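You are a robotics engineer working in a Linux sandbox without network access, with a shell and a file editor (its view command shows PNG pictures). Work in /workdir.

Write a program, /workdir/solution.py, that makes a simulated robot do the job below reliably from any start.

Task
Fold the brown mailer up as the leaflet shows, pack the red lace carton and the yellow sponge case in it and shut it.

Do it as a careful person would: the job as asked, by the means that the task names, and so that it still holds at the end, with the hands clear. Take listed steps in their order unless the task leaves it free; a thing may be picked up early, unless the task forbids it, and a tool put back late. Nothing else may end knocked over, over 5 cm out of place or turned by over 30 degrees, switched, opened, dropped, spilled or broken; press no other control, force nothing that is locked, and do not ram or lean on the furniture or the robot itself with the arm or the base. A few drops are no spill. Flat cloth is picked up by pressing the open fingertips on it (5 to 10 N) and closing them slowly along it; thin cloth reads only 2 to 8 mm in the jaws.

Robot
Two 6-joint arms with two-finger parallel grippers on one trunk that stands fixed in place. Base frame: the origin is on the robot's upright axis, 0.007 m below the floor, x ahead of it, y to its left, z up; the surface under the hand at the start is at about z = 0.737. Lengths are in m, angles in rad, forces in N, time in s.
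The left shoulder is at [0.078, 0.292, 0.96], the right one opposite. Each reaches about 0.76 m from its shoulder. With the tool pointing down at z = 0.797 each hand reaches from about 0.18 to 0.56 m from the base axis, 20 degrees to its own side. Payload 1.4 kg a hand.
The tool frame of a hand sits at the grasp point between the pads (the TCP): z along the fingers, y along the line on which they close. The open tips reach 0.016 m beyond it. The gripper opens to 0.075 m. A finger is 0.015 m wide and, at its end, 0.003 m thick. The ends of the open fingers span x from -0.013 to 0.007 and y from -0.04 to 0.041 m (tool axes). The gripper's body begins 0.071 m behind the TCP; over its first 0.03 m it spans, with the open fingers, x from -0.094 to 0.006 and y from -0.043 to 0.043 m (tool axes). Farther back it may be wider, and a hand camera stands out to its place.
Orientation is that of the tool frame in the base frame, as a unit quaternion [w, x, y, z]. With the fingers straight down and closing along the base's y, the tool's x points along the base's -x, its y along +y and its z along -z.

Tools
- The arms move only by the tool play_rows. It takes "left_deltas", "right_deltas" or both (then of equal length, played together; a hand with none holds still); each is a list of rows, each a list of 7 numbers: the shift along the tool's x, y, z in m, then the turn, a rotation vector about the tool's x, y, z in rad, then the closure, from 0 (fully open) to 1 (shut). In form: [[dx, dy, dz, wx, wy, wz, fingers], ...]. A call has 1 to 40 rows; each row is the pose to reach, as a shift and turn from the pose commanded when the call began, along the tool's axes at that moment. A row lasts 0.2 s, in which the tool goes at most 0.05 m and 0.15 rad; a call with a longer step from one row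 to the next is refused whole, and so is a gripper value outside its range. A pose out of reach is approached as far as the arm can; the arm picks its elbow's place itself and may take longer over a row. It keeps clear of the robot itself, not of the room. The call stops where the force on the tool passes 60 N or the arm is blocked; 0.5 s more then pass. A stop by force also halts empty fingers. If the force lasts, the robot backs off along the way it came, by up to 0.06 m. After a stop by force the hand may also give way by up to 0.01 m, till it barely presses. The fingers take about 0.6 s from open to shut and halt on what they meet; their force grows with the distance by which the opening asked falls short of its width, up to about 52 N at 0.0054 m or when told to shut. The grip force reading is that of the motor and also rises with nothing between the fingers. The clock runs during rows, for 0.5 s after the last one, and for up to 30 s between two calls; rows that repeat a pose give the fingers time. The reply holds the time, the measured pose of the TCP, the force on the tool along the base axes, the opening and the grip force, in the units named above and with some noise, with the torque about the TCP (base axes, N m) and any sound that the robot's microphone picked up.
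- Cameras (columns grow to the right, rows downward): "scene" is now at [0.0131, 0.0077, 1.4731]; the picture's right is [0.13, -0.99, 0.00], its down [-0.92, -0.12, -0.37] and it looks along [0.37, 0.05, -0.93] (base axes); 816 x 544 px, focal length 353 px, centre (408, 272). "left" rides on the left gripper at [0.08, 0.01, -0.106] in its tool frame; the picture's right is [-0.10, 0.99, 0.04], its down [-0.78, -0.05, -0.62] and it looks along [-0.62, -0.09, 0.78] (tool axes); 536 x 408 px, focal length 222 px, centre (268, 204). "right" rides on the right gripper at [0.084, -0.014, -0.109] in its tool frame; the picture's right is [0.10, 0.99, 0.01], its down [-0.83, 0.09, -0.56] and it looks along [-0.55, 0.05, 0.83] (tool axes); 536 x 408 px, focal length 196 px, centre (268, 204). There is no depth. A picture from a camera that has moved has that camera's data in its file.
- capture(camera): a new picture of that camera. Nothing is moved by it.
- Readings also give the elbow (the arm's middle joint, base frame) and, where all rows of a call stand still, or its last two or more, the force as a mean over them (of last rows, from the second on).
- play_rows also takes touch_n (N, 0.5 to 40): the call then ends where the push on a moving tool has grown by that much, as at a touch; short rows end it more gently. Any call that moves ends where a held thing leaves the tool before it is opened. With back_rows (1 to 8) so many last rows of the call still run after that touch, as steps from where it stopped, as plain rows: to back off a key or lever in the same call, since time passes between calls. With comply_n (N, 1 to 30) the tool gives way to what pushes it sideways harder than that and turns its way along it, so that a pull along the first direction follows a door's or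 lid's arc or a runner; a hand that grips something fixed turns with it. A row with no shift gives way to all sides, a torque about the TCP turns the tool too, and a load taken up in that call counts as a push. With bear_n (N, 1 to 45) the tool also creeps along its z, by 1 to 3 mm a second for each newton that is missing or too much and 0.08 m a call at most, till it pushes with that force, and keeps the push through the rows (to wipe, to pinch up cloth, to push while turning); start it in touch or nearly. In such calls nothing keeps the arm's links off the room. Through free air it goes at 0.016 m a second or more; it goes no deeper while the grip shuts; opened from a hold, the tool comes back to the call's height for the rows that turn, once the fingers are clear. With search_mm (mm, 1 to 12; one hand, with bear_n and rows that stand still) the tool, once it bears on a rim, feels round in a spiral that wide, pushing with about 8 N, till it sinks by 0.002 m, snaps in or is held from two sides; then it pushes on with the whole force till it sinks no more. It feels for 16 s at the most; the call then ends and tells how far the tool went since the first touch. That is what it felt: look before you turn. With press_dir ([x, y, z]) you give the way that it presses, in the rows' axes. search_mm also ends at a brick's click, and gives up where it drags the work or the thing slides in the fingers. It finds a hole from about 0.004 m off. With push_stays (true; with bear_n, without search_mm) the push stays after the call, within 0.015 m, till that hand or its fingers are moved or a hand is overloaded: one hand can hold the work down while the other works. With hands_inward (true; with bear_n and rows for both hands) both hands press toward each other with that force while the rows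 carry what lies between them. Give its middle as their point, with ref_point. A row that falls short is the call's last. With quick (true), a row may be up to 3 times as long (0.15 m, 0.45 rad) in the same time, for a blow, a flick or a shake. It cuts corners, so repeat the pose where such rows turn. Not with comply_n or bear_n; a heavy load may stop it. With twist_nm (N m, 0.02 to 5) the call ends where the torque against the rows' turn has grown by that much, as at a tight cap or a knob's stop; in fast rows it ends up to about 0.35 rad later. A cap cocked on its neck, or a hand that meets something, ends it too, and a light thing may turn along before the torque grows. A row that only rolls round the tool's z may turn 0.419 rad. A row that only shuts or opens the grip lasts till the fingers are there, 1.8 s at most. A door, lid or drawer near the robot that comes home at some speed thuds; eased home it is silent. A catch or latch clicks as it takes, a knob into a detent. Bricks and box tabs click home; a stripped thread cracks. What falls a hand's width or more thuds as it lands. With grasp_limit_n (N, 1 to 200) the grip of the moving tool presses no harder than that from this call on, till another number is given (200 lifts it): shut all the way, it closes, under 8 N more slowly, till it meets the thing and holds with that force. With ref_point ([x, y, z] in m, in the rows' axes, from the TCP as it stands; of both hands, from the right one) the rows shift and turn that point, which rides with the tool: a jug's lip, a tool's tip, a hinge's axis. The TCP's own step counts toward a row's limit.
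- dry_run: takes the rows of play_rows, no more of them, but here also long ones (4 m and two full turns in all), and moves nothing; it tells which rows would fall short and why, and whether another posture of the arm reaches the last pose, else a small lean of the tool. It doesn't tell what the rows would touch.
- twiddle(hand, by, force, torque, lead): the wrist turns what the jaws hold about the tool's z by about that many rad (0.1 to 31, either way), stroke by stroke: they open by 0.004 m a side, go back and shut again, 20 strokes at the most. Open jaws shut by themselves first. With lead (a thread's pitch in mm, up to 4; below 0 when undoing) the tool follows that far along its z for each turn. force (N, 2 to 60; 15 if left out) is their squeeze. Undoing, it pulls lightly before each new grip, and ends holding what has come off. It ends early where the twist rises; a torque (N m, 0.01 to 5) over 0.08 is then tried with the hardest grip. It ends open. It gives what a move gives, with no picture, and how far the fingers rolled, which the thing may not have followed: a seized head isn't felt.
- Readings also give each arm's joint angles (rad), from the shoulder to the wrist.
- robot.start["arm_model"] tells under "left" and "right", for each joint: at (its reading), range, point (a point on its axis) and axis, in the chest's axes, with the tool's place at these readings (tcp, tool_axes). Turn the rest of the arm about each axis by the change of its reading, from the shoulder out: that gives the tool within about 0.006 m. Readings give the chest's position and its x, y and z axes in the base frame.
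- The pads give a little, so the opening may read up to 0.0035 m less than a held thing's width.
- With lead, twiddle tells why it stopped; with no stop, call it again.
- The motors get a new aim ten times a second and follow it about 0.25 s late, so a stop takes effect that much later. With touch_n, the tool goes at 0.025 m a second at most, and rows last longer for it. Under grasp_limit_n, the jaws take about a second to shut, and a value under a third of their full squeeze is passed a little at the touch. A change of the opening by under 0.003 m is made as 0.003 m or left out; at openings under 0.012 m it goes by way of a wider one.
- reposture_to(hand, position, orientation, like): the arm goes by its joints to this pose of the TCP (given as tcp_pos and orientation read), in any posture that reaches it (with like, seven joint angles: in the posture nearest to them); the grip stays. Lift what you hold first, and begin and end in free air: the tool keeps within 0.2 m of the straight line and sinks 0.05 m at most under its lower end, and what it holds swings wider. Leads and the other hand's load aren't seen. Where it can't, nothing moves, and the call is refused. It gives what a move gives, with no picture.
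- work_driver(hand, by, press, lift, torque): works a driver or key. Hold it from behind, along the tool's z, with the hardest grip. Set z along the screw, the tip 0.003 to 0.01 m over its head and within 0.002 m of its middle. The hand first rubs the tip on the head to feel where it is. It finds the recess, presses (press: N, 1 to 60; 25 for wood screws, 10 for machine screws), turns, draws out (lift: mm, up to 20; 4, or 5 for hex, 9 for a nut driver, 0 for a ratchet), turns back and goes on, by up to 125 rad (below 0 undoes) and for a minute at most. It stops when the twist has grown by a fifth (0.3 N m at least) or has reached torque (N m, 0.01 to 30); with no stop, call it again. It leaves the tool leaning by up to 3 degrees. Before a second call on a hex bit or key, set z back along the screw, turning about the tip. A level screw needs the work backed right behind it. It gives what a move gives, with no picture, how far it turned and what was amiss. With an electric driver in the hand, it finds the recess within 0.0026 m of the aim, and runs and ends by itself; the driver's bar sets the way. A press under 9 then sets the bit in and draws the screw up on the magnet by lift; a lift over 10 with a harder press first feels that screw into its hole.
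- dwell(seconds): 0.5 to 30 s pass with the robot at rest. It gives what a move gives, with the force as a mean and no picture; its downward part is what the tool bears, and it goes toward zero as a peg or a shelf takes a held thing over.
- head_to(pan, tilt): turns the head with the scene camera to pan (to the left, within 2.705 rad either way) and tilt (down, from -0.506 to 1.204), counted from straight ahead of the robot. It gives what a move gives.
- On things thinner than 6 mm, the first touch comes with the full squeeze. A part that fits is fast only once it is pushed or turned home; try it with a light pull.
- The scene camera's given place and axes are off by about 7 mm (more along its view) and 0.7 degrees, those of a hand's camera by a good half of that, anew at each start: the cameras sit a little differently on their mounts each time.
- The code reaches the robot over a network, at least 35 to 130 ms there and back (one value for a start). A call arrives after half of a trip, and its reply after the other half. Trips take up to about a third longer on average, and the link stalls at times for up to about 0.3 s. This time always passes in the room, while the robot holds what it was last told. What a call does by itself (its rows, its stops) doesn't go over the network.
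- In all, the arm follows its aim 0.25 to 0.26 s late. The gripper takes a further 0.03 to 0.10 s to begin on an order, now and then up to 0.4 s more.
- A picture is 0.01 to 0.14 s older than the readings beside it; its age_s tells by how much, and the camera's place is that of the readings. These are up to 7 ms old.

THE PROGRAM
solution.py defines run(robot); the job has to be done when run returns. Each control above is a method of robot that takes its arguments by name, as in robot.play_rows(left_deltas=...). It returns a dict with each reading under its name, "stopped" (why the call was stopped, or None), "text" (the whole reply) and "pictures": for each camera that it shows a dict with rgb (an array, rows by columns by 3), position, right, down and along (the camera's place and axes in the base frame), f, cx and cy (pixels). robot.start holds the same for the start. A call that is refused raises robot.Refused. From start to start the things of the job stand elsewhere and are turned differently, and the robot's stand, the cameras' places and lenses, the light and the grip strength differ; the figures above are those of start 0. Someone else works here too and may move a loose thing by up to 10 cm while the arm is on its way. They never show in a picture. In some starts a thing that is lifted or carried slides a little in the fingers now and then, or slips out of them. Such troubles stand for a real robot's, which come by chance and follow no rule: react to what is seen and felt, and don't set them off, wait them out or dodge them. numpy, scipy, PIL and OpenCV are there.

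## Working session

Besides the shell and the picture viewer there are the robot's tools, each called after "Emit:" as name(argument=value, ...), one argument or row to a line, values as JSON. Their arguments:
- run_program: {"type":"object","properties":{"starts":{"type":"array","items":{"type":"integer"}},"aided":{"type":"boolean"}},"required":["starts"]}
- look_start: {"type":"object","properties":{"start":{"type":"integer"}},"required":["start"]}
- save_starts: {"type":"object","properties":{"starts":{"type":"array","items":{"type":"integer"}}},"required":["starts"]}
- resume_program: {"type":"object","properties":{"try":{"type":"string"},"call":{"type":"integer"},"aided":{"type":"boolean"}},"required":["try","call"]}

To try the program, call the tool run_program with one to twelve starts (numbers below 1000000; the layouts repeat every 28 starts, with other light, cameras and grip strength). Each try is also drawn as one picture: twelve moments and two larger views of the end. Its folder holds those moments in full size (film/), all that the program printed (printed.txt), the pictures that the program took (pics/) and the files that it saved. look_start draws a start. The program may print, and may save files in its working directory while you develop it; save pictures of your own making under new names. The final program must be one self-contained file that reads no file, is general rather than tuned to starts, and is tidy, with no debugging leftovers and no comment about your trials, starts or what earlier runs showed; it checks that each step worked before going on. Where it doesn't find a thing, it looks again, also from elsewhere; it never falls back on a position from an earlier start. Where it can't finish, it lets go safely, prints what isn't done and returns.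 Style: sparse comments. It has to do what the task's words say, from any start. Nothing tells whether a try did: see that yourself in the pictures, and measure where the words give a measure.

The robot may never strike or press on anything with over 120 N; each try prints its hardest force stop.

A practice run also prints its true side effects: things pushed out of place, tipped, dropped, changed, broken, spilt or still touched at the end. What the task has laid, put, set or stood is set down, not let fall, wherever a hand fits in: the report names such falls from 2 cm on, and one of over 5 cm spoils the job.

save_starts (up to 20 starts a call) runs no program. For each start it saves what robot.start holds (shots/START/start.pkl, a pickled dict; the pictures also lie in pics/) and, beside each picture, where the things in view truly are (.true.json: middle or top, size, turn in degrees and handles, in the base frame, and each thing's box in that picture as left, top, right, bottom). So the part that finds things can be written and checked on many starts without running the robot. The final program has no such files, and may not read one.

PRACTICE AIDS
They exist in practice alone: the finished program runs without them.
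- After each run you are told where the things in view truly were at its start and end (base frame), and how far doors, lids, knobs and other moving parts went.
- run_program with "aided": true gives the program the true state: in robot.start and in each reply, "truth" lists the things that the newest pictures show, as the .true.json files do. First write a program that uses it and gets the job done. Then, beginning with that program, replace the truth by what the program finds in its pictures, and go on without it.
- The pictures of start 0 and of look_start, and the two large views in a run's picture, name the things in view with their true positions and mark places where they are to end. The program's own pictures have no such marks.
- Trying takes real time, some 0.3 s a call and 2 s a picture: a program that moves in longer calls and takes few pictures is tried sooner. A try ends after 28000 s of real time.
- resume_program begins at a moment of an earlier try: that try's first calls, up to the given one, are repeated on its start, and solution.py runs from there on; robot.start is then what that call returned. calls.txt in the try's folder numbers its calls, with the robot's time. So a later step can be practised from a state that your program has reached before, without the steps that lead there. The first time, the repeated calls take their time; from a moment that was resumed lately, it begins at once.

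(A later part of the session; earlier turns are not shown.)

```bash
cd /workdir && cat src/b_model.py src/c_world.py
```

```text
# ---------------------------------------------------------------- the mailer

HALF_THICKNESS = 1.5


def mirrored(half):
    return half + [(-x, y) for x, y in reversed(half)]


def make_panels():
    """name: (parent, point on the crease, crease axis, outline in the flat blank)."""
    panels = {
        "floor": (None, (0, 0), (1, 0), mirrored([(108.3, 66.5), (108.3, -66.5)])),
        "front": ("floor", (0, -66.5), (-1, 0),
                  mirrored([(105, -66.5), (105, -129.5), (10, -129.5), (5, -121)])),
        "back": ("floor", (0, 66.5), (1, 0), mirrored([(105, 129.5), (105, 66.5)])),
        "lid": ("back", (0, 129.5), (1, 0), mirrored([(97, 259.2), (97, 129.5)])),
        "tuck": ("lid", (0, 259.2), (1, 0), mirrored([(75, 316), (87, 311), (92.5, 298), (93.2, 259.2)])),
    }
    ear = [(105, 127.2), (143, 124.3), (168, 111.3), (168, 74), (164, 70), (105, 70)]
    wing = [(97, 251.8), (151.9, 232.6), (151.8, 186.5), (143, 170), (134, 156), (125, 145.5),
            (116, 137.5), (107, 132.5), (97, 131.5)]
    for hand, s in SIDE.items():
        for name, parent, x, outline in (
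                ("front ear", "front", 105, [(x, -y) for x, y in reversed(ear)]),
                ("back ear", "back", 105, ear),
                ("wing", "lid", 97, wing),
                ("outer", "floor", 108.3, [(108.3, 68), (171.3, 68), (171.3, -68), (108.3, -68)]),
                ("top", hand + " outer", 171.3, [(171.3, 63.5), (178.1, 63.5), (178.1, -63.5), (171.3, -63.5)]),
                ("inner", hand + " top", 178.1, [(178.1, 63.5), (240, 60.5), (240, 48), (243, 46), (243, 24),
                                                 (240, 22), (240, -22), (243, -24), (243, -46), (240, -48),
                                                 (240, -60.5), (178.1, -63.5)])):
            panels[f"{hand} {name}"] = (parent, (s * x, 0), (0, -s), [(s * x, y) for x, y in outline][::s])
    return {name: (parent, np.array([*point, HALF_THICKNESS]), np.array([*axis, 0.0]),
                   np.array([(x, y, HALF_THICKNESS) for x, y in outline]))
            for name, (parent, point, axis, outline) in panels.items()}


PANELS = make_panels()
NAMES = list(PANELS)
CREASES = NAMES[1:]


def panel_poses(folds):
    poses = {None: np.eye(4)}
    for name, (parent, point, axis, _) in PANELS.items():
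        R = rot(axis * np.radians(folds.get(name, 0)))
        poses[name] = poses[parent] @ pose(point - R @ point, R)
    return np.array([poses[name] for name in NAMES])


def panel_pose(name, folds):
    return panel_poses(folds)[NAMES.index(name)]


def make_edge_samples(spacing=5):
    panel, points, tangents = [], [], []
    for i, name in enumerate(NAMES):
        outline = PANELS[name][3]
        for a, b in zip(outline, np.roll(outline, -1, 0)):
            length = np.linalg.norm(b - a)
            if length > 8:
                for u in np.linspace(3, length - 3, int(length / spacing)):
                    panel.append(i)
                    points.append(a + u * unit(b - a))
                    tangents.append(unit(b - a))
    return np.array(panel), np.array(points), np.array(tangents)


def hangs_on(name, crease):
    return name is not None and (name == crease or hangs_on(PANELS[name][0], crease))


EDGE_PANEL, EDGE_POINT, EDGE_TANGENT = make_edge_samples()
CARRIES = np.array([[hangs_on(name, crease) for crease in CREASES] for name in NAMES])


def in_polygon(outline, xy):
    a, b = outline[None, :, :2], np.roll(outline, -1, 0)[None, :, :2]
    x, y = xy[:, None, 0], xy[:, None, 1]
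    spans = (a[..., 1] > y) != (b[..., 1] > y)
    at = a[..., 0] + (y - a[..., 1]) * (b[..., 0] - a[..., 0]) / (b[..., 1] - a[..., 1] + 1e-12)
    return (spans & (x < at)).sum(1) % 2 == 1


def first_hit(poses, eye, points):
    """Distance along each ray from the eye through a point to the nearest panel, and that panel."""
    depth, which = np.full(len(points), np.inf), np.full(len(points), -1)
    rays = unit(points - eye)
    for i, (name, T) in enumerate(zip(NAMES, poses)):
        origin, d = apply(inv(T), eye), rays @ T[:3, :3]
        t = (HALF_THICKNESS - origin[2]) / (d[:, 2] + 1e-12)
        hit = (t > 0) & (t < depth) & in_polygon(PANELS[name][3], origin + t[:, None] * d)
        depth[hit], which[hit] = t[hit], i
    return depth, which


# ---------------------------------------------------------------- seeing

def camera_reading(picture):
    R = np.stack([picture[k] for k in ("right", "down", "along")], 1)
    return pose(1000 * np.array(picture["position"]), Rotation.from_matrix(R).as_matrix())


def sample(image, uv):
    return map_coordinates(image, [uv[..., 1], uv[..., 0]], order=1, mode="nearest")


def filled(shape, polygons):
    mask = np.zeros(shape, np.float32)
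    for corners in polygons:
        cv2.fillPoly(mask, [np.round(16 * np.clip(corners, -9999, 9999)).astype(np.int32)], 1, shift=4)
    return mask


class View:
    def __init__(self, camera, picture):
        self.camera, self.reading = camera, camera_reading(picture)
        self.f, self.centre = picture["f"], np.array([picture["cx"], picture["cy"]]) - 0.5
        self.rgb = np.asarray(picture["rgb"])
        self.size = np.array(self.rgb.shape[1::-1])
        self.red = cv2.GaussianBlur(self.rgb[..., 0].astype(np.float32), (0, 0), 0.6)
        logs = np.log(cv2.GaussianBlur(self.rgb.astype(np.float32), (0, 0), 0.8) + 3)
        self.warmth, self.blueness = logs[..., 0] - logs[..., 1], logs[..., 2] - logs[..., 1]

    def project(self, C, points):
        d = (points - C[:3, 3]) @ C[:3, :3]
        return self.centre + self.f * d[..., :2] / np.maximum(d[..., 2:], 1e-3)

    def shows(self, uv, margin=5):
        return ((uv > margin) & (uv < self.size - 1 - margin)).all(-1)


class Plan:
    """A square grid on the XY plane of a frame, as a camera at C sees it."""

    def __init__(self, view, C, frame, half, cell):
        self.frame, self.half, self.cell = frame, half, cell
        self.eye = apply(inv(frame), C[:3, 3])
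        X, Y = np.meshgrid(*[np.arange(-half, half + 1, cell)] * 2)
        self.points = apply(frame, np.stack([X, Y, 0 * X], -1))
        self.uv = np.clip(view.project(C, self.points), -9, 9999).astype(np.float32)

    def lay(self, image):
        return cv2.remap(image.astype(np.float32), self.uv, None, cv2.INTER_LINEAR)

    def cells(self, points):
        rays = apply(inv(self.frame), points) - self.eye
        return (self.eye[:2] - rays[:, :2] * self.eye[2] / rays[:, 2:] + self.half) / self.cell

    def cover(self, polygons):
        return filled(self.uv.shape[:2], map(self.cells, polygons))


class World:
    """One Gaussian belief about the flaws of arms and cameras, the mailer's place and its folds."""

    LENS = {"scene": np.arange(0, 6), "left": np.arange(6, 12), "right": np.arange(12, 18)}
    ARM = {"left": 18 + np.arange(ARM_FLAWS), "right": 18 + ARM_FLAWS + np.arange(ARM_FLAWS)}
    PLACE = 18 + 2 * ARM_FLAWS + np.arange(4)
    FOLD = PLACE[-1] + 1 + np.arange(len(CREASES))
    PLAY = FOLD[-1] + 1 + np.arange(6)

    def __init__(self, start):
        self.mount = {h: inv(tcp_reading(start, h)) @ camera_reading(start["pictures"][h]) for h in HANDS}
        self.x = np.zeros(self.PLAY[-1] + 1)
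        self.P = np.eye(len(self.x))
        self.reset(self.LENS["scene"], 0, [5, 5, 8, 0.008, 0.008, 0.008])
        for h in HANDS:
            self.reset(self.LENS[h], 0, [3, 3, 6, 0.005, 0.005, 0.005])
        self.reset(self.PLACE, [380, 0, 732, -90], [100, 100, 8, 30])
        self.reset(self.FOLD, 0, 0.05)
        self.hues = {}

    def reset(self, index, value, spread):
        self.x[index] = value
        self.P[index, :] = self.P[:, index] = 0
        self.P[index, index] = np.square(spread)

    def expect(self, crease, angle, spread):
        self.reset(self.FOLD[CREASES.index(crease)], angle, spread)

    def loosen(self, shift, turn):
        self.P[self.PLACE, self.PLACE] += np.square([shift, shift, 0, turn])
        self.P[self.FOLD, self.FOLD] += 1

    @property
    def box(self):
        return planar(*self.x[self.PLACE])

    @property
    def folds(self):
        return dict(zip(CREASES, self.x[self.FOLD]))

    def true_tcp(self, hand, T):
        return nudged(T, error_basis(hand, joints_for(hand, T)) @ self.x[self.ARM[hand]])

    def command_for(self, hand, wanted):
        T = wanted
        for _ in range(3):
            T = nudged(T, between(self.true_tcp(hand, T), wanted))
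        return within_reach(hand, T)

    def camera(self, view):
        """The camera's true pose, and its derivative (a twist about the lens) by the belief."""
        name, J = view.camera, np.zeros((6, len(self.x)))
        C = view.reading
        if name in HANDS:
            T = C @ inv(self.mount[name])
            J[:, self.ARM[name]] = error_basis(name, joints_for(name, T))
            J[:, self.PLAY] = np.eye(6)
            C = nudged(T, J @ self.x) @ self.mount[name]
            J[:3] += np.cross(J[3:].T, C[:3, 3] - T[:3, 3]).T
        e = self.x[self.LENS[name]]
        J[:, self.LENS[name]] = np.kron(np.eye(2), C[:3, :3])
        return C @ pose(e[:3], rot(e[3:])), J

    def outline(self, view, C):
        """Visible points of the mailer's silhouette: panel, place, pixel and outward normal."""
        poses = self.box @ panel_poses(self.folds)
        R, eye = poses[EDGE_PANEL, :3, :3], C[:3, 3]
        points = np.einsum("nij,nj->ni", R, EDGE_POINT) + poses[EDGE_PANEL, :3, 3]
        tangents = np.einsum("nij,nj->ni", R, EDGE_TANGENT)
        across = unit(np.cross(points - eye, tangents))
        across *= np.sign((across * np.cross(R[:, :, 2], tangents)).sum(1))[:, None]
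        points += HALF_THICKNESS * np.sign((across * R[:, :, 2]).sum(1))[:, None] * R[:, :, 2]
        uv = view.project(C, points)
        t = unit(view.project(C, points + tangents) - uv)
        normals = np.c_[-t[:, 1], t[:, 0]]
        gain = ((view.project(C, points + across) - uv) * normals).sum(1)
        normals *= np.sign(gain)[:, None]
        keep = view.shows(uv)
        for pixels in (1, 4):
            beside = points + across * pixels / np.maximum(abs(gain), 0.05)[:, None]
            keep[keep] = first_hit(poses, eye, beside[keep])[1] < 0
        return EDGE_PANEL[keep], points[keep], uv[keep], normals[keep]

    def slopes(self, view, C, J_camera, panel, points, normals):
        """How far each edge point moves across its edge in the picture, by the belief."""
        uv = view.project(C, points)
        g = np.stack([((view.project(C, points + 0.1 * e) - uv) * normals).sum(1) * 10 for e in np.eye(3)], 1)
        J = -np.hstack([g, np.cross(points - C[:3, 3], g)]) @ J_camera
        J[:, self.PLACE] = np.c_[g, np.radians(np.cross(points - self.box[:3, 3], g)[:, 2])]
        for k, T in enumerate((self.box @ panel_poses(self.folds))[1:]):
            _, point, axis, _ = PANELS[CREASES[k]]
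            moment = np.cross(points - apply(T, point), g) @ T[:3, :3] @ axis
            J[:, self.FOLD[k]] = np.radians(moment) * CARRIES[panel, k]
        return J

    def find_edges(self, view, uv, normals, reach):
        """Offset of the best step from card to table along each normal, and where there is one."""
        card, table, _ = self.hues[view.camera]
        steps = np.arange(-np.ceil(reach.max()) - 3, np.ceil(reach.max()) + 3.01, 0.5)
        line = uv[:, None] + normals[:, None] * steps[:, None]
        share = (sample(view.warmth, line) - table) / (card - table)
        red = sample(view.red, line)
        offsets = steps[6:-6]
        drop = red[:, 5:-7] - red[:, 7:-5]
        score = drop * (share[:, :-12] > 0.72) * (share[:, 12:] < 0.33) * (red[:, 2:-10] > 1.15 * red[:, 10:-2])
        score = score * np.maximum(1 - 0.5 * (offsets / reach[:, None]) ** 2, 0) * (abs(offsets) <= reach[:, None])
        best = score.argmax(1)
        near = np.maximum(drop, 0) ** 2 * (abs(offsets - offsets[best][:, None]) <= 1.5)
        return near @ offsets / (near.sum(1) + 1e-9), score.max(1) > 2

    def observe(self, view, rounds=9):
        """Fits the belief to a picture; gives the number of edge points that then agree."""
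        self.reset(self.PLAY, 0, [0.6, 0.6, 0.5, 0.002, 0.002, 0.002])
        x0, information = self.x.copy(), np.linalg.inv(self.P)
        for k in range(rounds):
            C, J_camera = self.camera(view)
            panel, points, uv, normals = self.outline(view, C)
            if len(uv) < 15:
                self.x = x0
                return 0
            J = self.slopes(view, C, J_camera, panel, points, normals)
            spread = np.sqrt(np.einsum("ni,ni->n", J @ self.P, J))
            reach = np.clip(3 * spread, 0, 40) * 0.65 ** max(k - 1, 0) + 2.5
            offset, found = self.find_edges(view, uv, normals, reach)
            scale = np.maximum(reach / 3.5, 0.8)
            weight = found / (1 + (offset / scale) ** 2) / 1.2 ** 2
            H = information + J.T @ (J * weight[:, None])
            self.x = self.x + np.linalg.solve(H, J.T @ (weight * offset) - information @ (self.x - x0))
        self.P = np.linalg.inv(H)
        agree = found & (abs(offset) < 1.5)
        dev_seen(self, view, uv, agree)  # DEV
        return int(agree.sum())

    def surfaces(self, view):
        """Which pixels show card and which the table's top."""
        if view.camera not in self.hues:
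            level = view.warmth - np.percentile(view.warmth[view.red > 25], 6)
            return (level > 0.23) & (level < 0.75), level < 0.12
        card, table, blueness = self.hues[view.camera]
        share = (view.warmth - table) / (card - table)
        return (share > 0.72) & (share < 1.7) & (abs(view.blueness - blueness + 0.07) < 0.24), share < 0.3

    def plan(self, view, half, cell=4, height=0):
        x, y, z, _ = self.x[self.PLACE]
        return Plan(view, self.camera(view)[0], pose((x, y, z + height)), half, cell)

    def polygons(self, change=0, folds=()):
        poses = planar(*self.x[self.PLACE] + change) @ panel_poses(dict(self.folds, **dict(folds)))
        return [apply(T, PANELS[name][3]) for name, T in zip(NAMES, poses)]

    def search(self, view, reach, turn):
        """The change of place with which the mailer best covers the card in view, and how well."""
        wide, near = self.plan(view, 440 + reach), self.plan(view, 440)
        card, table = (wide.lay(mask) for mask in self.surfaces(view))
        best = (-np.inf, None)
        for angle in range(-turn, turn + 1, 3):
            cover = near.cover(self.polygons([0, 0, 0, angle]))
            rim = cv2.dilate(cover, np.ones((15, 15))) - cover
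            scores = cv2.matchTemplate(card - table, cover, cv2.TM_CCORR) - cv2.matchTemplate(card, rim, cv2.TM_CCORR)
            _, score, _, corner = cv2.minMaxLoc(scores / cover.sum())
            if score > best[0]:
                best = score, np.array([*(wide.cell * np.array(corner) - reach), 0, angle])
        return best

    def likeliest(self, view, guesses):
        """Which set of folds best covers the card in view; earlier ones win where it is close."""
        C, (card, table) = self.camera(view)[0], self.surfaces(view)
        scores = []
        for folds in guesses:
            cover = filled(card.shape, [view.project(C, corners) for corners in self.polygons(0, folds)]) > 0
            scores.append(int(card[cover].sum()) - int(table[cover].sum()) - 3 * len(scores) - 15 * bool(scores))
        return guesses[np.argmax(scores)]

    def learn_hues(self, view, change):
        plan = self.plan(view, 600)
        cover = plan.cover(self.polygons(change))
        card, table = (plan.lay(mask) > 0.9 for mask in self.surfaces(view))
        card, table = card & (cover > 0), table & (cv2.dilate(cover, np.ones((15, 15))) > cover)
        warmth, blueness = plan.lay(view.warmth), plan.lay(view.blueness)
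        self.hues[view.camera] = np.median(warmth[card]), np.median(warmth[table]), np.median(blueness[card])

    def free_place(self, view, wanted):
        """The place nearest to the wanted one to which the mailer can slide on free table."""
        plan, place = self.plan(view, 560), self.x[self.PLACE]
        poses = panel_poses(self.folds)
        cover = cv2.dilate(np.uint8(plan.cover(self.polygons())), np.ones((7, 7)))
        green = cv2.morphologyEx(np.uint8(plan.lay(self.surfaces(view)[1]) > 0.3), cv2.MORPH_OPEN, np.ones((5, 5)))
        parts = cv2.connectedComponents(green | np.uint8(cover & (plan.points[..., 0] > place[0])))[1]
        hull = cv2.convexHull(cv2.findNonZero(green * (parts == parts[len(parts) // 2, len(parts) // 2 + 5])))
        top = cv2.fillPoly(0 * green, [hull], 1)
        free = np.uint8((green >= top) | (cover > 0)
                        | (cv2.erode(top, np.ones((9, 9))) == 0) & (plan.points[..., 0] < place[0]))
        room, support = (plan.cell * cv2.distanceTransform(m, cv2.DIST_L2, 3).clip(0, 99) for m in (free, top))
        room = np.where(plan.points[..., 0] > place[0] + 200, np.minimum(room, support), room)
        edge = (np.einsum("nij,nj->ni", poses[EDGE_PANEL, :3, :3], EDGE_POINT) + poses[EDGE_PANEL, :3, 3])[::3]
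        edge[:, 2] = 0
        feet = np.array([(-90, -66, 0), (90, -66, 0)])

        def cost(goal):
            swept = np.vstack([apply(planar(*place + share * (goal - place)), edge) for share in (0.25, 0.5, 0.75, 1)])
            clearance = sample(room, plan.cells(swept)).min()
            ledge = sample(support, plan.cells(apply(planar(*goal), feet))).min()
            return (np.sum(((goal - wanted) / [20, 45, np.inf, 6]) ** 2)
                    + (max(25 - clearance, 0) / 3) ** 2 + (max(32 - ledge, 0) / 4) ** 2)

        self.dev = plan, room, support  # DEV
        return min((np.array([x, y, place[2], wanted[3] + turn]) for x in wanted[0] + np.arange(-64, 41, 8)
                    for y in wanted[1] + np.arange(-105, 106, 15) for turn in (-10, -5, 0, 5, 10)), key=cost)

    def find_item(self, view, item, frame, reach):
        """The item's frame, if it lies flat on the given frame's plane within reach of its origin."""
        card, table, blueness = self.hues[view.camera]
        if item == "case":
            mask = view.blueness < blueness - 0.45
        else:
            share = (view.warmth - table) / (card - table)
            bright = view.red > 1.45 * np.median(np.append(view.red[share < 0.2], 60))
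            mask = (share > 1.8) & (view.red > 30) | bright & (share > 0.3) & (view.blueness > blueness + 0.1)
        plan = Plan(view, self.camera(view)[0], frame @ pose((0, 0, 12)), reach + 70, 2)
        blobs = np.uint8((plan.lay(mask) > 0.5) & (plan.points[..., 0] > 150))
        blobs = cv2.morphologyEx(blobs, cv2.MORPH_CLOSE, np.ones((5, 5)))
        blobs = cv2.morphologyEx(blobs, cv2.MORPH_OPEN, np.ones((5, 5)))
        self.dev = blobs  # DEV
        best = (1, None)
        for blob in cv2.findContours(blobs, cv2.RETR_EXTERNAL, cv2.CHAIN_APPROX_SIMPLE)[0]:
            centre, size, turn = cv2.minAreaRect(blob)
            misfit = np.linalg.norm((np.sort(size) * plan.cell - ITEMS[item][:2] - 3) / [35, 28])
            if misfit < best[0] and cv2.contourArea(blob) > 0.65 * np.prod(size):
                best = misfit, frame @ planar(*(plan.cell * np.array(centre) - plan.half), 0,
                                              turn + 90 * (size[0] > size[1]))
        self.dev_misfit = best[0]  # DEV
        return best[1]
```

```bash
cd /workdir && cat src/e_job.py src/f_fold.py src/g_pack.py
```

```text
# ---------------------------------------------------------------- the job

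REST = (215, -10, 110), aim(0, 0, 15), 0
HIGH = (190, 20, 205), aim(90, -50), 0
SIDE_VIEW = (160, -80, 170), aim(90, -25), 40
PACKING_SLANT = 30
TILT = panel_pose("right outer", {"right outer": -7})


def ear_distance(hand, box):
    return np.linalg.norm(apply(box, (170 * SIDE[hand], 90, 0))[:2] - (60, -300 * SIDE[hand]))


def ear_slant(hand, box):
    """How far a hand has to point ahead to work on its back ear."""
    return np.interp(ear_distance(hand, box), (200, 380, 430, 520), (-20, 11, 14, 30))


def best_grasp(hand, place, box):
    """The slant and fingertip pose with which an arm best reaches an item, clear of the stand and the mailer."""
    def merit(option):
        slant, T = option
        margin = min(joint_margin(joints_for(hand, pose((0, 0, z)) @ T @ inv(TIP))) for z in (0, 85))
        bulk = apply(T, [(84, 0, -125), (-70, 0, -100)])
        room = bulk[:, 0].min() - 205
        if abs((inv(box) @ T)[0, 3]) > 110:
            room = min(room, abs(apply(inv(box), bulk)[:, 0]).min() - 175)
        spin = (SIDE[hand] * np.degrees(np.arctan2(T[0, 1], -T[1, 1])) + 300) % 360 - 120
        return min(margin, room / 150 + 0.15, 0.15) - abs(spin - 45) / 5000 - abs(slant - PACKING_SLANT) / 600

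    return max(((slant, place @ planar(0, 0, 8, turn) @ pose(R=aim(0, 0, slant)))
                for turn in (0, 180) for slant in (PACKING_SLANT, 45, 10, -10, -30)), key=merit)


class Job:
    def __init__(self, robot):
        self.robot = robot
        self.world = World(robot.start)
        self.arms = Arms(robot, self.world)
        self.lead = self.holder = None

    @property
    def near(self):
        """The hand on whose side the mailer lies."""
        return "left" if apply(self.world.box, (0, 100, 0))[1] > 0 else "right"

    def view(self, camera):
        reply = self.robot.capture(camera=camera)
        dev_truth(reply)  # DEV
        DEV['log'].append(['pic', DEV['call'], camera, reply, self.world.x.copy(), self.world.P.copy()])  # DEV
        return View(camera, reply["pictures"][camera])

    def look(self, camera):
        count = self.world.observe(self.view(camera))
        DEV['log'][-1] += [self.world.x.copy(), self.world.P.copy()]  # DEV
        return count

    def go(self, hands, path, speed=150, settle=0, **options):
        self.go_both({h: path for h in ([hands] if hands in HANDS else hands)}, speed, settle, **options)

    def go_both(self, paths, speed=150, settle=0, **options):
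        """Waypoints are written for the right hand and may end in a force to push with."""
        box, tracks = self.world.box, {}
        for hand, path in paths.items():
            for p, R, opening, *push in path:
                T = box @ sided(hand, pose(p, R))
                if push:
                    force = box[:3, :3] @ (push[0] * np.array([SIDE[hand], 1, 1]))
                    T = nudged(T, give(hand, T, force, *push[1:]))
                tracks.setdefault(hand, []).append((T[:3, 3], T[:3, :3], opening))
        self.arms.move(np.eye(4), tracks, speed, settle, **options)

    def tip(self, hand):
        return sided(hand, inv(self.world.box) @ self.arms.tip(hand))

    def target(self, hand):
        return sided(hand, inv(self.world.box) @ self.arms.target(hand))

    def lag(self, hand):
        return self.target(hand)[:3, 3] - self.tip(hand)[:3, 3]

    def park(self, *hands):
        self.arms.move(AHEAD, {h: [((SIDE[h] * 400, 300, 930), aim(), 0)] for h in hands}, 220)

    def insist(self, goals, tries=1, speed=40):
        """Moves on to waypoints, making up for the lag that the readings show."""
        for _ in range(tries):
            self.go_both({h: [(p + np.clip(self.lag(h), -30, 30), R, opening)]
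                          for h, (p, R, opening) in goals.items()}, speed)
            if all(np.linalg.norm(self.tip(h)[:3, 3] - goals[h][0]) < 2 for h in goals):
                return True
        return False

    def straight(self, hand, p, R):
        """The waypoint that stays where it would be if the mailer lay straight."""
        turn = rot([0, 0, SIDE[hand] * np.radians(-90 - self.world.x[self.world.PLACE][3])])
        return turn @ p, turn @ R

    def leave(self, *hands):
        tips = {h: self.tip(h) for h in hands}
        self.go_both({h: [((*T[:2, 3], max(T[2, 3], 100)), T[:3, :3], self.arms.opening[h]),
                          (*self.straight(h, *REST[:2]), 0)] for h, T in tips.items()})

    def survey(self, expected=None, others=(), camera="scene"):
        """Finds the mailer again; folds that were worked on are as expected or like one of the others."""
        world, view = self.world, self.view(camera)
        for name, angle in (expected or {}).items():
            world.expect(name, angle, 6)
        world.loosen(5, 2)
        if camera == "scene":
            fit, change = world.search(view, 120, 30)
            if fit > 0.2 and (abs(change) > [8, 8, 1, 4]).any():
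                print('  MOVED', fit, change)  # DEV
                world.x[world.PLACE] += change
        if others:
            for name, angle in world.likeliest(view, [expected] + [{**expected, **f} for f in others]).items():
                world.expect(name, angle, 6)
        count = world.observe(view)
        DEV['log'][-1] += [self.world.x.copy(), self.world.P.copy()]  # DEV
        if count < 25:
            raise Failed("the mailer is not seen where it should be")
        return world.folds

    def measure(self, crease, expected, camera="scene", top=110):
        angles = sorted(range(0, top + 1, 10), key=lambda a: abs(a - expected))
        return self.survey({crease: expected}, [{crease: a} for a in angles], camera)[crease]

    def find_blank(self):
        world = self.world
        self.park(*HANDS)
        for pan, tilt in ((None, None), (0, 1.1), (0.5, 1.1), (-0.5, 1.1)):
            if tilt:
                self.robot.head_to(pan=pan, tilt=tilt)
            view = self.view("scene")
            fit, change = world.search(view, 240, 72)
            if fit > 0.55:
                world.learn_hues(view, change)
                world.reset(world.PLACE, world.x[world.PLACE] + change, [30, 30, 8, 5])
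                if world.observe(view) > 120:
                    return
        raise Failed("the flat mailer is not in view")

    def calibrate(self):
        """Pictures of the blank from several postures tell where the hands truly are."""
        world = self.world
        frame = planar(*world.x[world.PLACE][:3], -90)
        stations = [(130, -30, 170, 0, 0, 10), (150, 0, 70, 0, 0, 0), (130, 0, 70, -75, -25, 0),
                    (130, 130, 80, 0, 0, 35), (150, 20, 90, 45, -35, 0)]
        for dx, dy, dz, spin, to_x, to_y in stations:
            self.arms.move(frame, {h: [((s * dx, dy, dz), aim(s * spin, s * to_x, to_y), 0)]
                                   for h, s in SIDE.items()}, 200, settle=2)
            for h in HANDS:
                view = self.view(h)
                if h not in world.hues:
                    world.learn_hues(view, world.search(view, 60, 9)[1])
                world.observe(view)
        self.leave(*HANDS)
        self.lead = min(HANDS, key=lambda h: ear_distance(h, world.box))

    def press(self, hand, xy, R, height=100, force=(0, 0, -25)):
        self.go(hand, [((*xy, height), R, 0), ((*xy, 12), R, 0)])
        self.go(hand, [((*xy, -4), R, 0), ((*xy, 0), R, 0, force)], 40)

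    def pry(self, hand, push):
        """Lifts a flat back ear by the friction of one pad on its edge, until its crease takes a set."""
        R = lean(5) @ aim(0, 0, ear_slant(hand, self.world.box))
        to_centre = MAX_OPENING / 2 * R[:, 1]

        def pad(radius, angle, z, force=(0, 0, 0)):
            return polar(radius, angle) + (105, 92, z) + to_centre, R, MAX_OPENING, force

        self.go(hand, [pad(70, 0, 90), pad(70, 0, 12)])
        self.go(hand, [pad(70, 0, -3), pad(70, 0, -3, (0, 0, -10))], 40)
        table = (self.tip(hand)[:3, 3] - to_centre)[2]
        self.go(hand, [pad(70, 0, table, (0, 0, -4)), pad(60, 0, table, (-push, 0, -6))], 50)
        self.go(hand, [pad(60, 0, table, (-push, 0, 2))], 6)
        self.go(hand, [pad(60, a, table, polar(-push, a)) for a in np.linspace(5, 52, 9)], 20, 8)
        self.go(hand, [pad(62, 40, table), pad(80, 35, 0), pad(80, 35, 30)], 60)

    def fold_back_ear(self, hand):
        ear, slant = hand + " back ear", ear_slant(hand, self.world.box)
        angle = self.measure(ear, self.world.folds[ear])
        p, R = self.straight(OTHER[hand], (30, 30, 0), aim(0, -20, 10))
        self.press(OTHER[hand], p[:2], R)
        for push in (9, 12, 15):
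            if angle < 12:
                self.pry(hand, push)
                self.go(hand, [((205, 60, 60), aim(20 + min(slant, 0), 0, slant + 15), MAX_OPENING)])
                angle = self.measure(ear, 20, hand, 60)
        if angle < 12:
            raise Failed(f"the {ear} does not come off the table")
        self.crease(hand, planar(105, 88, 0, 0), aim(min(slant, 0), 0, slant), (30, 25), 0)
        self.leave(*HANDS)
        if self.measure(ear, 87) < 70:
            raise Failed(f"the {ear} does not stand")

    def pinch_back_ear(self, hand, wall, to_y):
        """Gives the hand's waypoint as a function of the back wall's angle and the mailer's tipping."""
        grip = inv(panel_pose("back", {"back": wall}))[:3, :3] @ aim(0, 0, to_y)

        def holding(angle, tipping=np.eye(4), opening=0, above=0):
            T = tipping @ panel_pose("back", {"back": angle}) @ pose((105, 102, 36), grip) @ pose((0, 0, -above))
            return T[:3, 3], T[:3, :3], opening

        p, R, _ = holding(wall, above=45)
        self.go(hand, [(p + (0, -15, 25), aim(0, 0, to_y + 8), 40), (p, R, 40), holding(wall, opening=40)], 120)
        self.go(hand, [holding(wall)], settle=2)
        self.check_grip(hand, "back ear")
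        return holding

    def check_grip(self, hand, part):
        if self.arms.width(hand) < 0.9:
            raise Failed(f"the {hand} hand missed the {part}")

    def square_up(self):
        """Carries the mailer by a standing ear to where both hands work best."""
        world = self.world
        self.park(*HANDS)
        self.survey()
        goal = world.free_place(self.view("scene"), np.array([385, 0, 0, -90]))
        print('goal', goal)  # DEV
        self.leave(*HANDS)
        for _ in range(3):
            start, wall = world.x[world.PLACE].copy(), world.folds["back"]
            way = (goal - start) * (1, 1, 0, 1)
            if (abs(way) < [8, 20, 1, 3]).all():
                return
            slant = max(ear_slant(self.lead, planar(*place)) for place in (start, goal))
            holding = self.pinch_back_ear(self.lead, wall, slant + 5 - wall / 5)
            shifts = [inv(world.box) @ planar(*start + share * way + (0, 0, 2, 0)) for share in np.linspace(0, 1, 6)]
            self.go(self.lead, [holding(wall, shift) for shift in shifts], 50, 2)
            world.x[world.PLACE] += way
            self.go(self.lead, [holding(wall), holding(wall, opening=40), holding(wall, opening=40, above=55)], 70)
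            self.leave(self.lead)
            self.survey()

    def start_walls(self):
        """Tips the floor up from the held front wall, then lowers it from the back wall."""
        def tipped(angle):
            return panel_pose("front", {"front": -angle})

        def slant_and_top(wall):
            to_y = np.interp(self.world.box[0, 3] - 0.7 * wall * (self.world.box[0, 3] > 370),
                             (315, 340, 385, 420), (-12, 0, 3, 12))
            return to_y, min(wall + 53 - max(to_y, 0), 88)

        hand, wall = self.near, self.measure("back", self.world.folds["back"], top=60)
        R = aim(90, -25)
        self.press(OTHER[hand], (70, -82), R)
        to_y, top = slant_and_top(wall)
        holding = self.pinch_back_ear(hand, wall, to_y)
        self.go(hand, [holding(wall, tipped(a)) for a in np.linspace(9, 54, 6)], 70, 25)
        self.go(OTHER[hand], [((70, -82, 35), R, 0)])
        self.go(hand, [holding(top + (wall - top) * a / 54, tipped(a)) for a in np.linspace(45, 0, 6)], 70)
        self.press(OTHER[hand], (80, -40), R, 35)
        self.world.expect("front", 26, 6)
        for left in range(5, -1, -1):
            rest = 0.57 * (top - 14)
            self.go(hand, [holding((top + rest) / 2), holding(rest), holding(rest, opening=40),
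                           holding(rest, opening=40, above=55)], 70)
            wall = self.measure("back", rest, top=60)
            if wall > 45 or top > 84 or not left:
                break
            to_y, top = slant_and_top(wall)
            holding = self.raise_back(hand, wall, top, to_y)
        self.leave(*HANDS)
        if wall < 28:
            raise Failed("the back wall took no set")

    def crease(self, hand, hinge, grip, tilts, push):
        """Gets under a pried panel and bends it over."""
        def finger(point, angle, push=0):
            R = hinge[:3, :3] @ lean(np.interp(angle, (20, 70), tilts)) @ grip
            return apply(hinge, point), R, 0, hinge[:3, :3] @ polar(0, angle, -push * min(angle / 60, 1))

        angles = np.linspace(75, 148, 6)
        self.go(hand, [finger((78, 0, 60), 0), finger((75, 0, 5), 0)], 100)
        self.go(hand, [finger(polar(63, a) - (3, 0, 15), a, push * (a > 20)) for a in (18.5, 30, 45, 60, 75)], 40)
        self.go(hand, [finger(polar(48, a, 2), a, push) for a in angles], 40, 25)
        self.go(hand, [finger(polar(48, a, 2), a) for a in angles[-2::-1]] + [finger((40, 0, 90), 50)], 100)

    def fold_front(self):
        self.square_up()
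        hand = OTHER[self.near]
        self.go(hand, [((120, -110, 90), aim(90, -20, 0), 0), ((80, -130, 70), aim(90, -20, 0), 0)])
        self.press(OTHER[hand], (20, 28), aim(15, -10, 13), force=(0, -7, -33))
        self.crease(hand, planar(60, -66.5, 0, -90), aim(180, 0, -20), (5, 30), 5.5)
        self.leave(hand)
        self.leave(OTHER[hand])
        if self.measure("front", 83, top=90) < 65:
            raise Failed("the front wall does not stand")

    def turn_front_ears(self):
        def holding(angle, opening=0, above=0):
            T = panel_pose("right front ear", {"front": 85, "right front ear": angle})
            T = T @ pose((140, -103 - above, 1.5), rot([np.pi / 2, 0, 0]) @ aim(-90, -8))
            return T[:3, 3], T[:3, :3], opening

        start = {h: max(self.world.folds[h + " front ear"], 10) for h in HANDS}
        self.go_both({h: [holding(a, 60, 70), holding(a, 60)] for h, a in start.items()}, 120)
        self.go_both({h: [holding(a)] for h, a in start.items()}, settle=2)
        for hand in HANDS:
            self.check_grip(hand, "front ear")
        for hand in HANDS:
            self.go(hand, [holding(a) for a in np.linspace(start[hand], 149, 11)[1:]], 60, 20)
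            self.go(hand, [holding(a) for a in (125, 100, 76)], 100)
        self.go(HANDS, [holding(80, 40), holding(85, 40, 70)], 100)
        self.leave(*HANDS)
        ears = [h + " front ear" for h in HANDS]
        folds = self.survey(dict.fromkeys(ears, 85), [{ear: a} for a in (50, 25, 0) for ear in ears])
        if min(folds[ear] for ear in ears) < 55:
            raise Failed("the front ears did not stay turned in")

    def raise_back(self, hand, wall, top, to_y):
        holding = self.pinch_back_ear(hand, wall, to_y)
        self.go(hand, [holding(a) for a in np.linspace(wall, top, 6)[1:]], 70, 15)
        return holding

    def roll_side(self, hand, holding):
        """The other hand holds the mailer; it tilts it to let a finger under a flap that lies flat."""
        def fingers(point, tilt, opening=0, to_y=30):
            R = lean(tilt) @ aim(0, 0, to_y)
            return point + (0, 8, 0) - opening / 2 * R[:, 1], R, opening

        def rising(angle, out=0):
            return fingers(polar(130, angle) + (101 + out, 0, np.interp(angle, (15, 55), (-17, -11))),
                           35, 0, np.interp(angle, (15, 50), (10, 30)))

        def over(angle, outer=90, gap=2):
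            tilt = np.interp(angle, (180, 210, 240, 270), (30, 25, 15, 0))
            point = polar(63, outer) + polar(6.8, (outer + angle) / 2) + polar(45, angle, gap) + (108.3, 0, 1.5)
            return fingers(point, tilt, MAX_OPENING if angle < 170 or outer < 90 else (110 - point[0]) / cosd(tilt))

        holder, folds = OTHER[hand], self.world.folds
        outer, bend = min(folds[hand + " outer"], 89), folds[hand + " top"] + folds[hand + " inner"]
        if outer + bend < 30:
            p, R, _ = rising(15, 28)
            self.go(holder, [holding(TILT)], 50)
            self.go(hand, [(p + (0, 0, 70), R, 0), (p, R, 0), rising(15)], 120)
            path, bend = [rising(a) for a in (25, 40, 55, 70)], 0
        else:
            p, R, opening = over(outer + bend, outer, 15)
            self.go(hand, [(p + (0, 0, 50), R, opening), (p, R, opening)], 120)
            path = [over(a + bend, a) for a in np.linspace(outer, 89, 4)]
        self.go(holder, [holding(np.eye(4)), (*holding(np.eye(4)), (0, 0, -12))], 50)
        self.go(hand, path, 60)
        self.go(hand, [over(a) for a in (90, 110, 135, 160, 180, 195, 210, 225) if a >= 90 + bend] + [over(240)], 40)
        if not self.click_tabs(hand):
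            raise Failed(f"the {hand} side's tabs did not click")
        for name in ("front ear", "back ear", "outer", "top", "inner"):
            self.world.expect(f"{hand} {name}", 90, 1)
        for name in ("front", "back"):
            self.world.expect(name, 89, 2)

    def see_side(self, hand):
        names = [f"{hand} {name}" for name in ("outer", "top", "inner")]
        guesses = [dict(zip(names, (outer, bend, bend))) for bend in (0, 15, 30, 45, 60, 80) for outer in range(0, 91, 15)]
        self.survey(guesses[0], guesses[1:])

    def squeeze_side(self, hand):
        """Brings the inner wall up to the ears; the roll of the jaws lifts its tabs over the floor."""
        R = aim(0, 0, 30)
        for low in (20, 15, 12, 12):
            self.go(hand, [((97, 10, low), lean(-3) @ R, 26), ((104, 10, low + 3), R, 12)], 10)
            self.go(hand, [((105, 10, low + 3), R, 0)], settle=2)
            if self.arms.width(hand) < 12:
                return self.arms.width(hand) > 5.5
        return False

    def click_tabs(self, hand):
        """The palm bears on the ridge while the jaws lightly keep the tabs over their slots."""
        def bearing(opening, push):
            return (105, 22, 26), aim(0, 0, 50), opening, (0, 0, -push), PALM

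        self.arms.heard = ""
        if not self.squeeze_side(hand):
            return False
        self.go(hand, [((105, 10, 25), aim(0, 0, 30), 13), ((105, 22, 32), aim(0, 0, 50), 13)], 40)
        self.go(hand, [bearing(13, 0)], 30)
        push = 10
        for newtons, squeeze in ((30, 8), (36, 14), (42, 5), (42, 20)):
            for opening in (0, 0, 0, 12):
                self.go(hand, [bearing(opening, push)], 30, 3, grasp_limit_n=squeeze)
                push += np.clip(0.7 * (newtons - self.arms.force(hand)[2]), -10, 14)
            if "click" in self.arms.heard:
                break
        self.go(hand, [bearing(15, push - 10)], 30, 2, grasp_limit_n=200)
        self.go(hand, [((105, 22, 32), aim(0, 0, 50), 22), ((105, 8, 25), aim(0, 0, 30), 22)], 40)
        return "click" in self.arms.heard

    def first_side(self):
        holder = self.holder = self.holder or self.near
        self.see_side(OTHER[holder])
        holding = self.raise_back(holder, self.measure("back", self.world.folds["back"], top=60), 88, 3)
        top = 88 + np.clip(87 - self.measure("back", 85), -8, 8)
        self.go(holder, [holding(top)], 50)
        self.roll_side(OTHER[holder], lambda tilt: holding(top, tilt))
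        self.go(holder, [holding(top), holding(top), holding(top, opening=40)], 50)
        self.leave(*HANDS)

    def second_side(self):
        hand, holder = self.holder, OTHER[self.holder]
        self.see_side(hand)
        p, R = (105, 8, 25), aim(0, 0, 30)
        self.go(holder, [((105, -5, 100), R, 36), (p, R, 36), (p, R, 0)], 120, 2)
        self.check_grip(holder, "side wall")
        self.roll_side(hand, lambda tilt: (apply(tilt, p), tilt[:3, :3] @ R, 0))
        self.go(holder, [(p, R, 0), (p, R, 0), (p, R, 24)], 50)
        self.leave(*HANDS)

    def find_item(self, item):
        table = pose((400, 0, self.world.box[2, 3]))
        for spot in ((320, 205, 960), (470, 330, 930), (250, 330, 950)):
            self.arms.move(AHEAD, {h: [(np.multiply(spot, (s, 1, 1)), aim(0, 0, 15), 0)] for h, s in SIDE.items()}, 220)
            for camera in ("scene", *HANDS):
                place = self.world.find_item(self.view(camera), item, table, 600)
                if place is not None:
                    return place
        raise Failed(f"the {item} is nowhere in view")

    def is_packed(self, item, place):
        corners = [(x * ITEMS[item][0] / 2, y * ITEMS[item][1] / 2, 0) for x in (-1, 1) for y in (-1, 1)]
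        return (abs(apply(inv(self.world.box) @ place, corners) - (0, 10, 0))[:, :2] < (88, 72)).all()

    def carry(self, hand, stations, speed=150, settle=0, **options):
        path = [(T[:3, 3] + (0, 0, up), T[:3, :3], opening) for T, up, opening in stations]
        self.arms.move(np.eye(4), {hand: path}, speed, settle, **options)

    def pick(self, hand, item, place):
        """Gives the slant of the fingers on the lifted item, or None if they missed it."""
        self.carry(hand, [(pose(place[:3, 3], self.arms.target(hand)[:3, :3]), 160, MAX_OPENING)], 200)
        for _ in range(3):
            self.carry(hand, [(best_grasp(hand, place, self.world.box)[1], 80, MAX_OPENING)], 200, 2)
            was, place = place, self.world.find_item(self.view(hand), item, place, 130)
            if place is None:
                return None
            if np.linalg.norm(between(was, place)[:3]) < 25:
                break
        slant, grasp = best_grasp(hand, place, self.world.box)
        self.carry(hand, [(grasp, 40, MAX_OPENING), (grasp, 0, MAX_OPENING)], 100)
        self.arms.opening[hand] = 0
        self.carry(hand, [(grasp, 0, 0)], settle=10, grasp_limit_n=1.5)
        if min(abs(self.arms.width(hand) - side) for side in ITEMS[item]) < 7:
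            self.carry(hand, [(grasp, 15, 0)], 100)
            return slant
        self.carry(hand, [(grasp, 0, MAX_OPENING), (grasp, 80, MAX_OPENING)])
        return None

    def set_down(self, hand, path, R):
        """Carries the held item along the path, as long as it stays in the fingers, and lets go at the end."""
        for p in path:
            if self.arms.width(hand) < 10:
                return
            self.go(hand, [(p, R, 0)], 120 if p[2] > 15 else 40)
        opening = self.arms.width(hand) + 13
        self.go(hand, [(p, R, opening)], settle=2)
        self.go(hand, [(np.add(p, (0, -15, 90)), R, opening)], 100)

    def pack(self, item):
        for _ in range(7):
            place = self.find_item(item)
            self.survey()
            print('item', item, (inv(self.world.box) @ place)[:2, 3])  # DEV
            if self.is_packed(item, place):
                return
            hand = "right" if (inv(self.world.box) @ place)[0, 3] > 0 else "left"
            slant = self.pick(hand, item, place)
            x, y, _ = self.tip(hand)[:3, 3]
            if slant == PACKING_SLANT:
                back = 66 - ITEMS[item][1] / 2
                over = [(x, y, 85)] if x < 200 else [(190, -10, 25), (160, -10, 85)]
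                self.set_down(hand, over + [(40, 0, 85), (40, 5, 55), (40, 5, 18), (40, back, 15), (40, back, 9)],
                              aim(0, 0, slant))
            elif slant is not None:
                self.set_down(hand, [(250, 0, 25), (250, 0, 7)], aim(0, 0, slant))
            self.leave(*HANDS)
            self.go(hand, [REST], grasp_limit_n=200)
        raise Failed(f"the {item} could not be put in")
```

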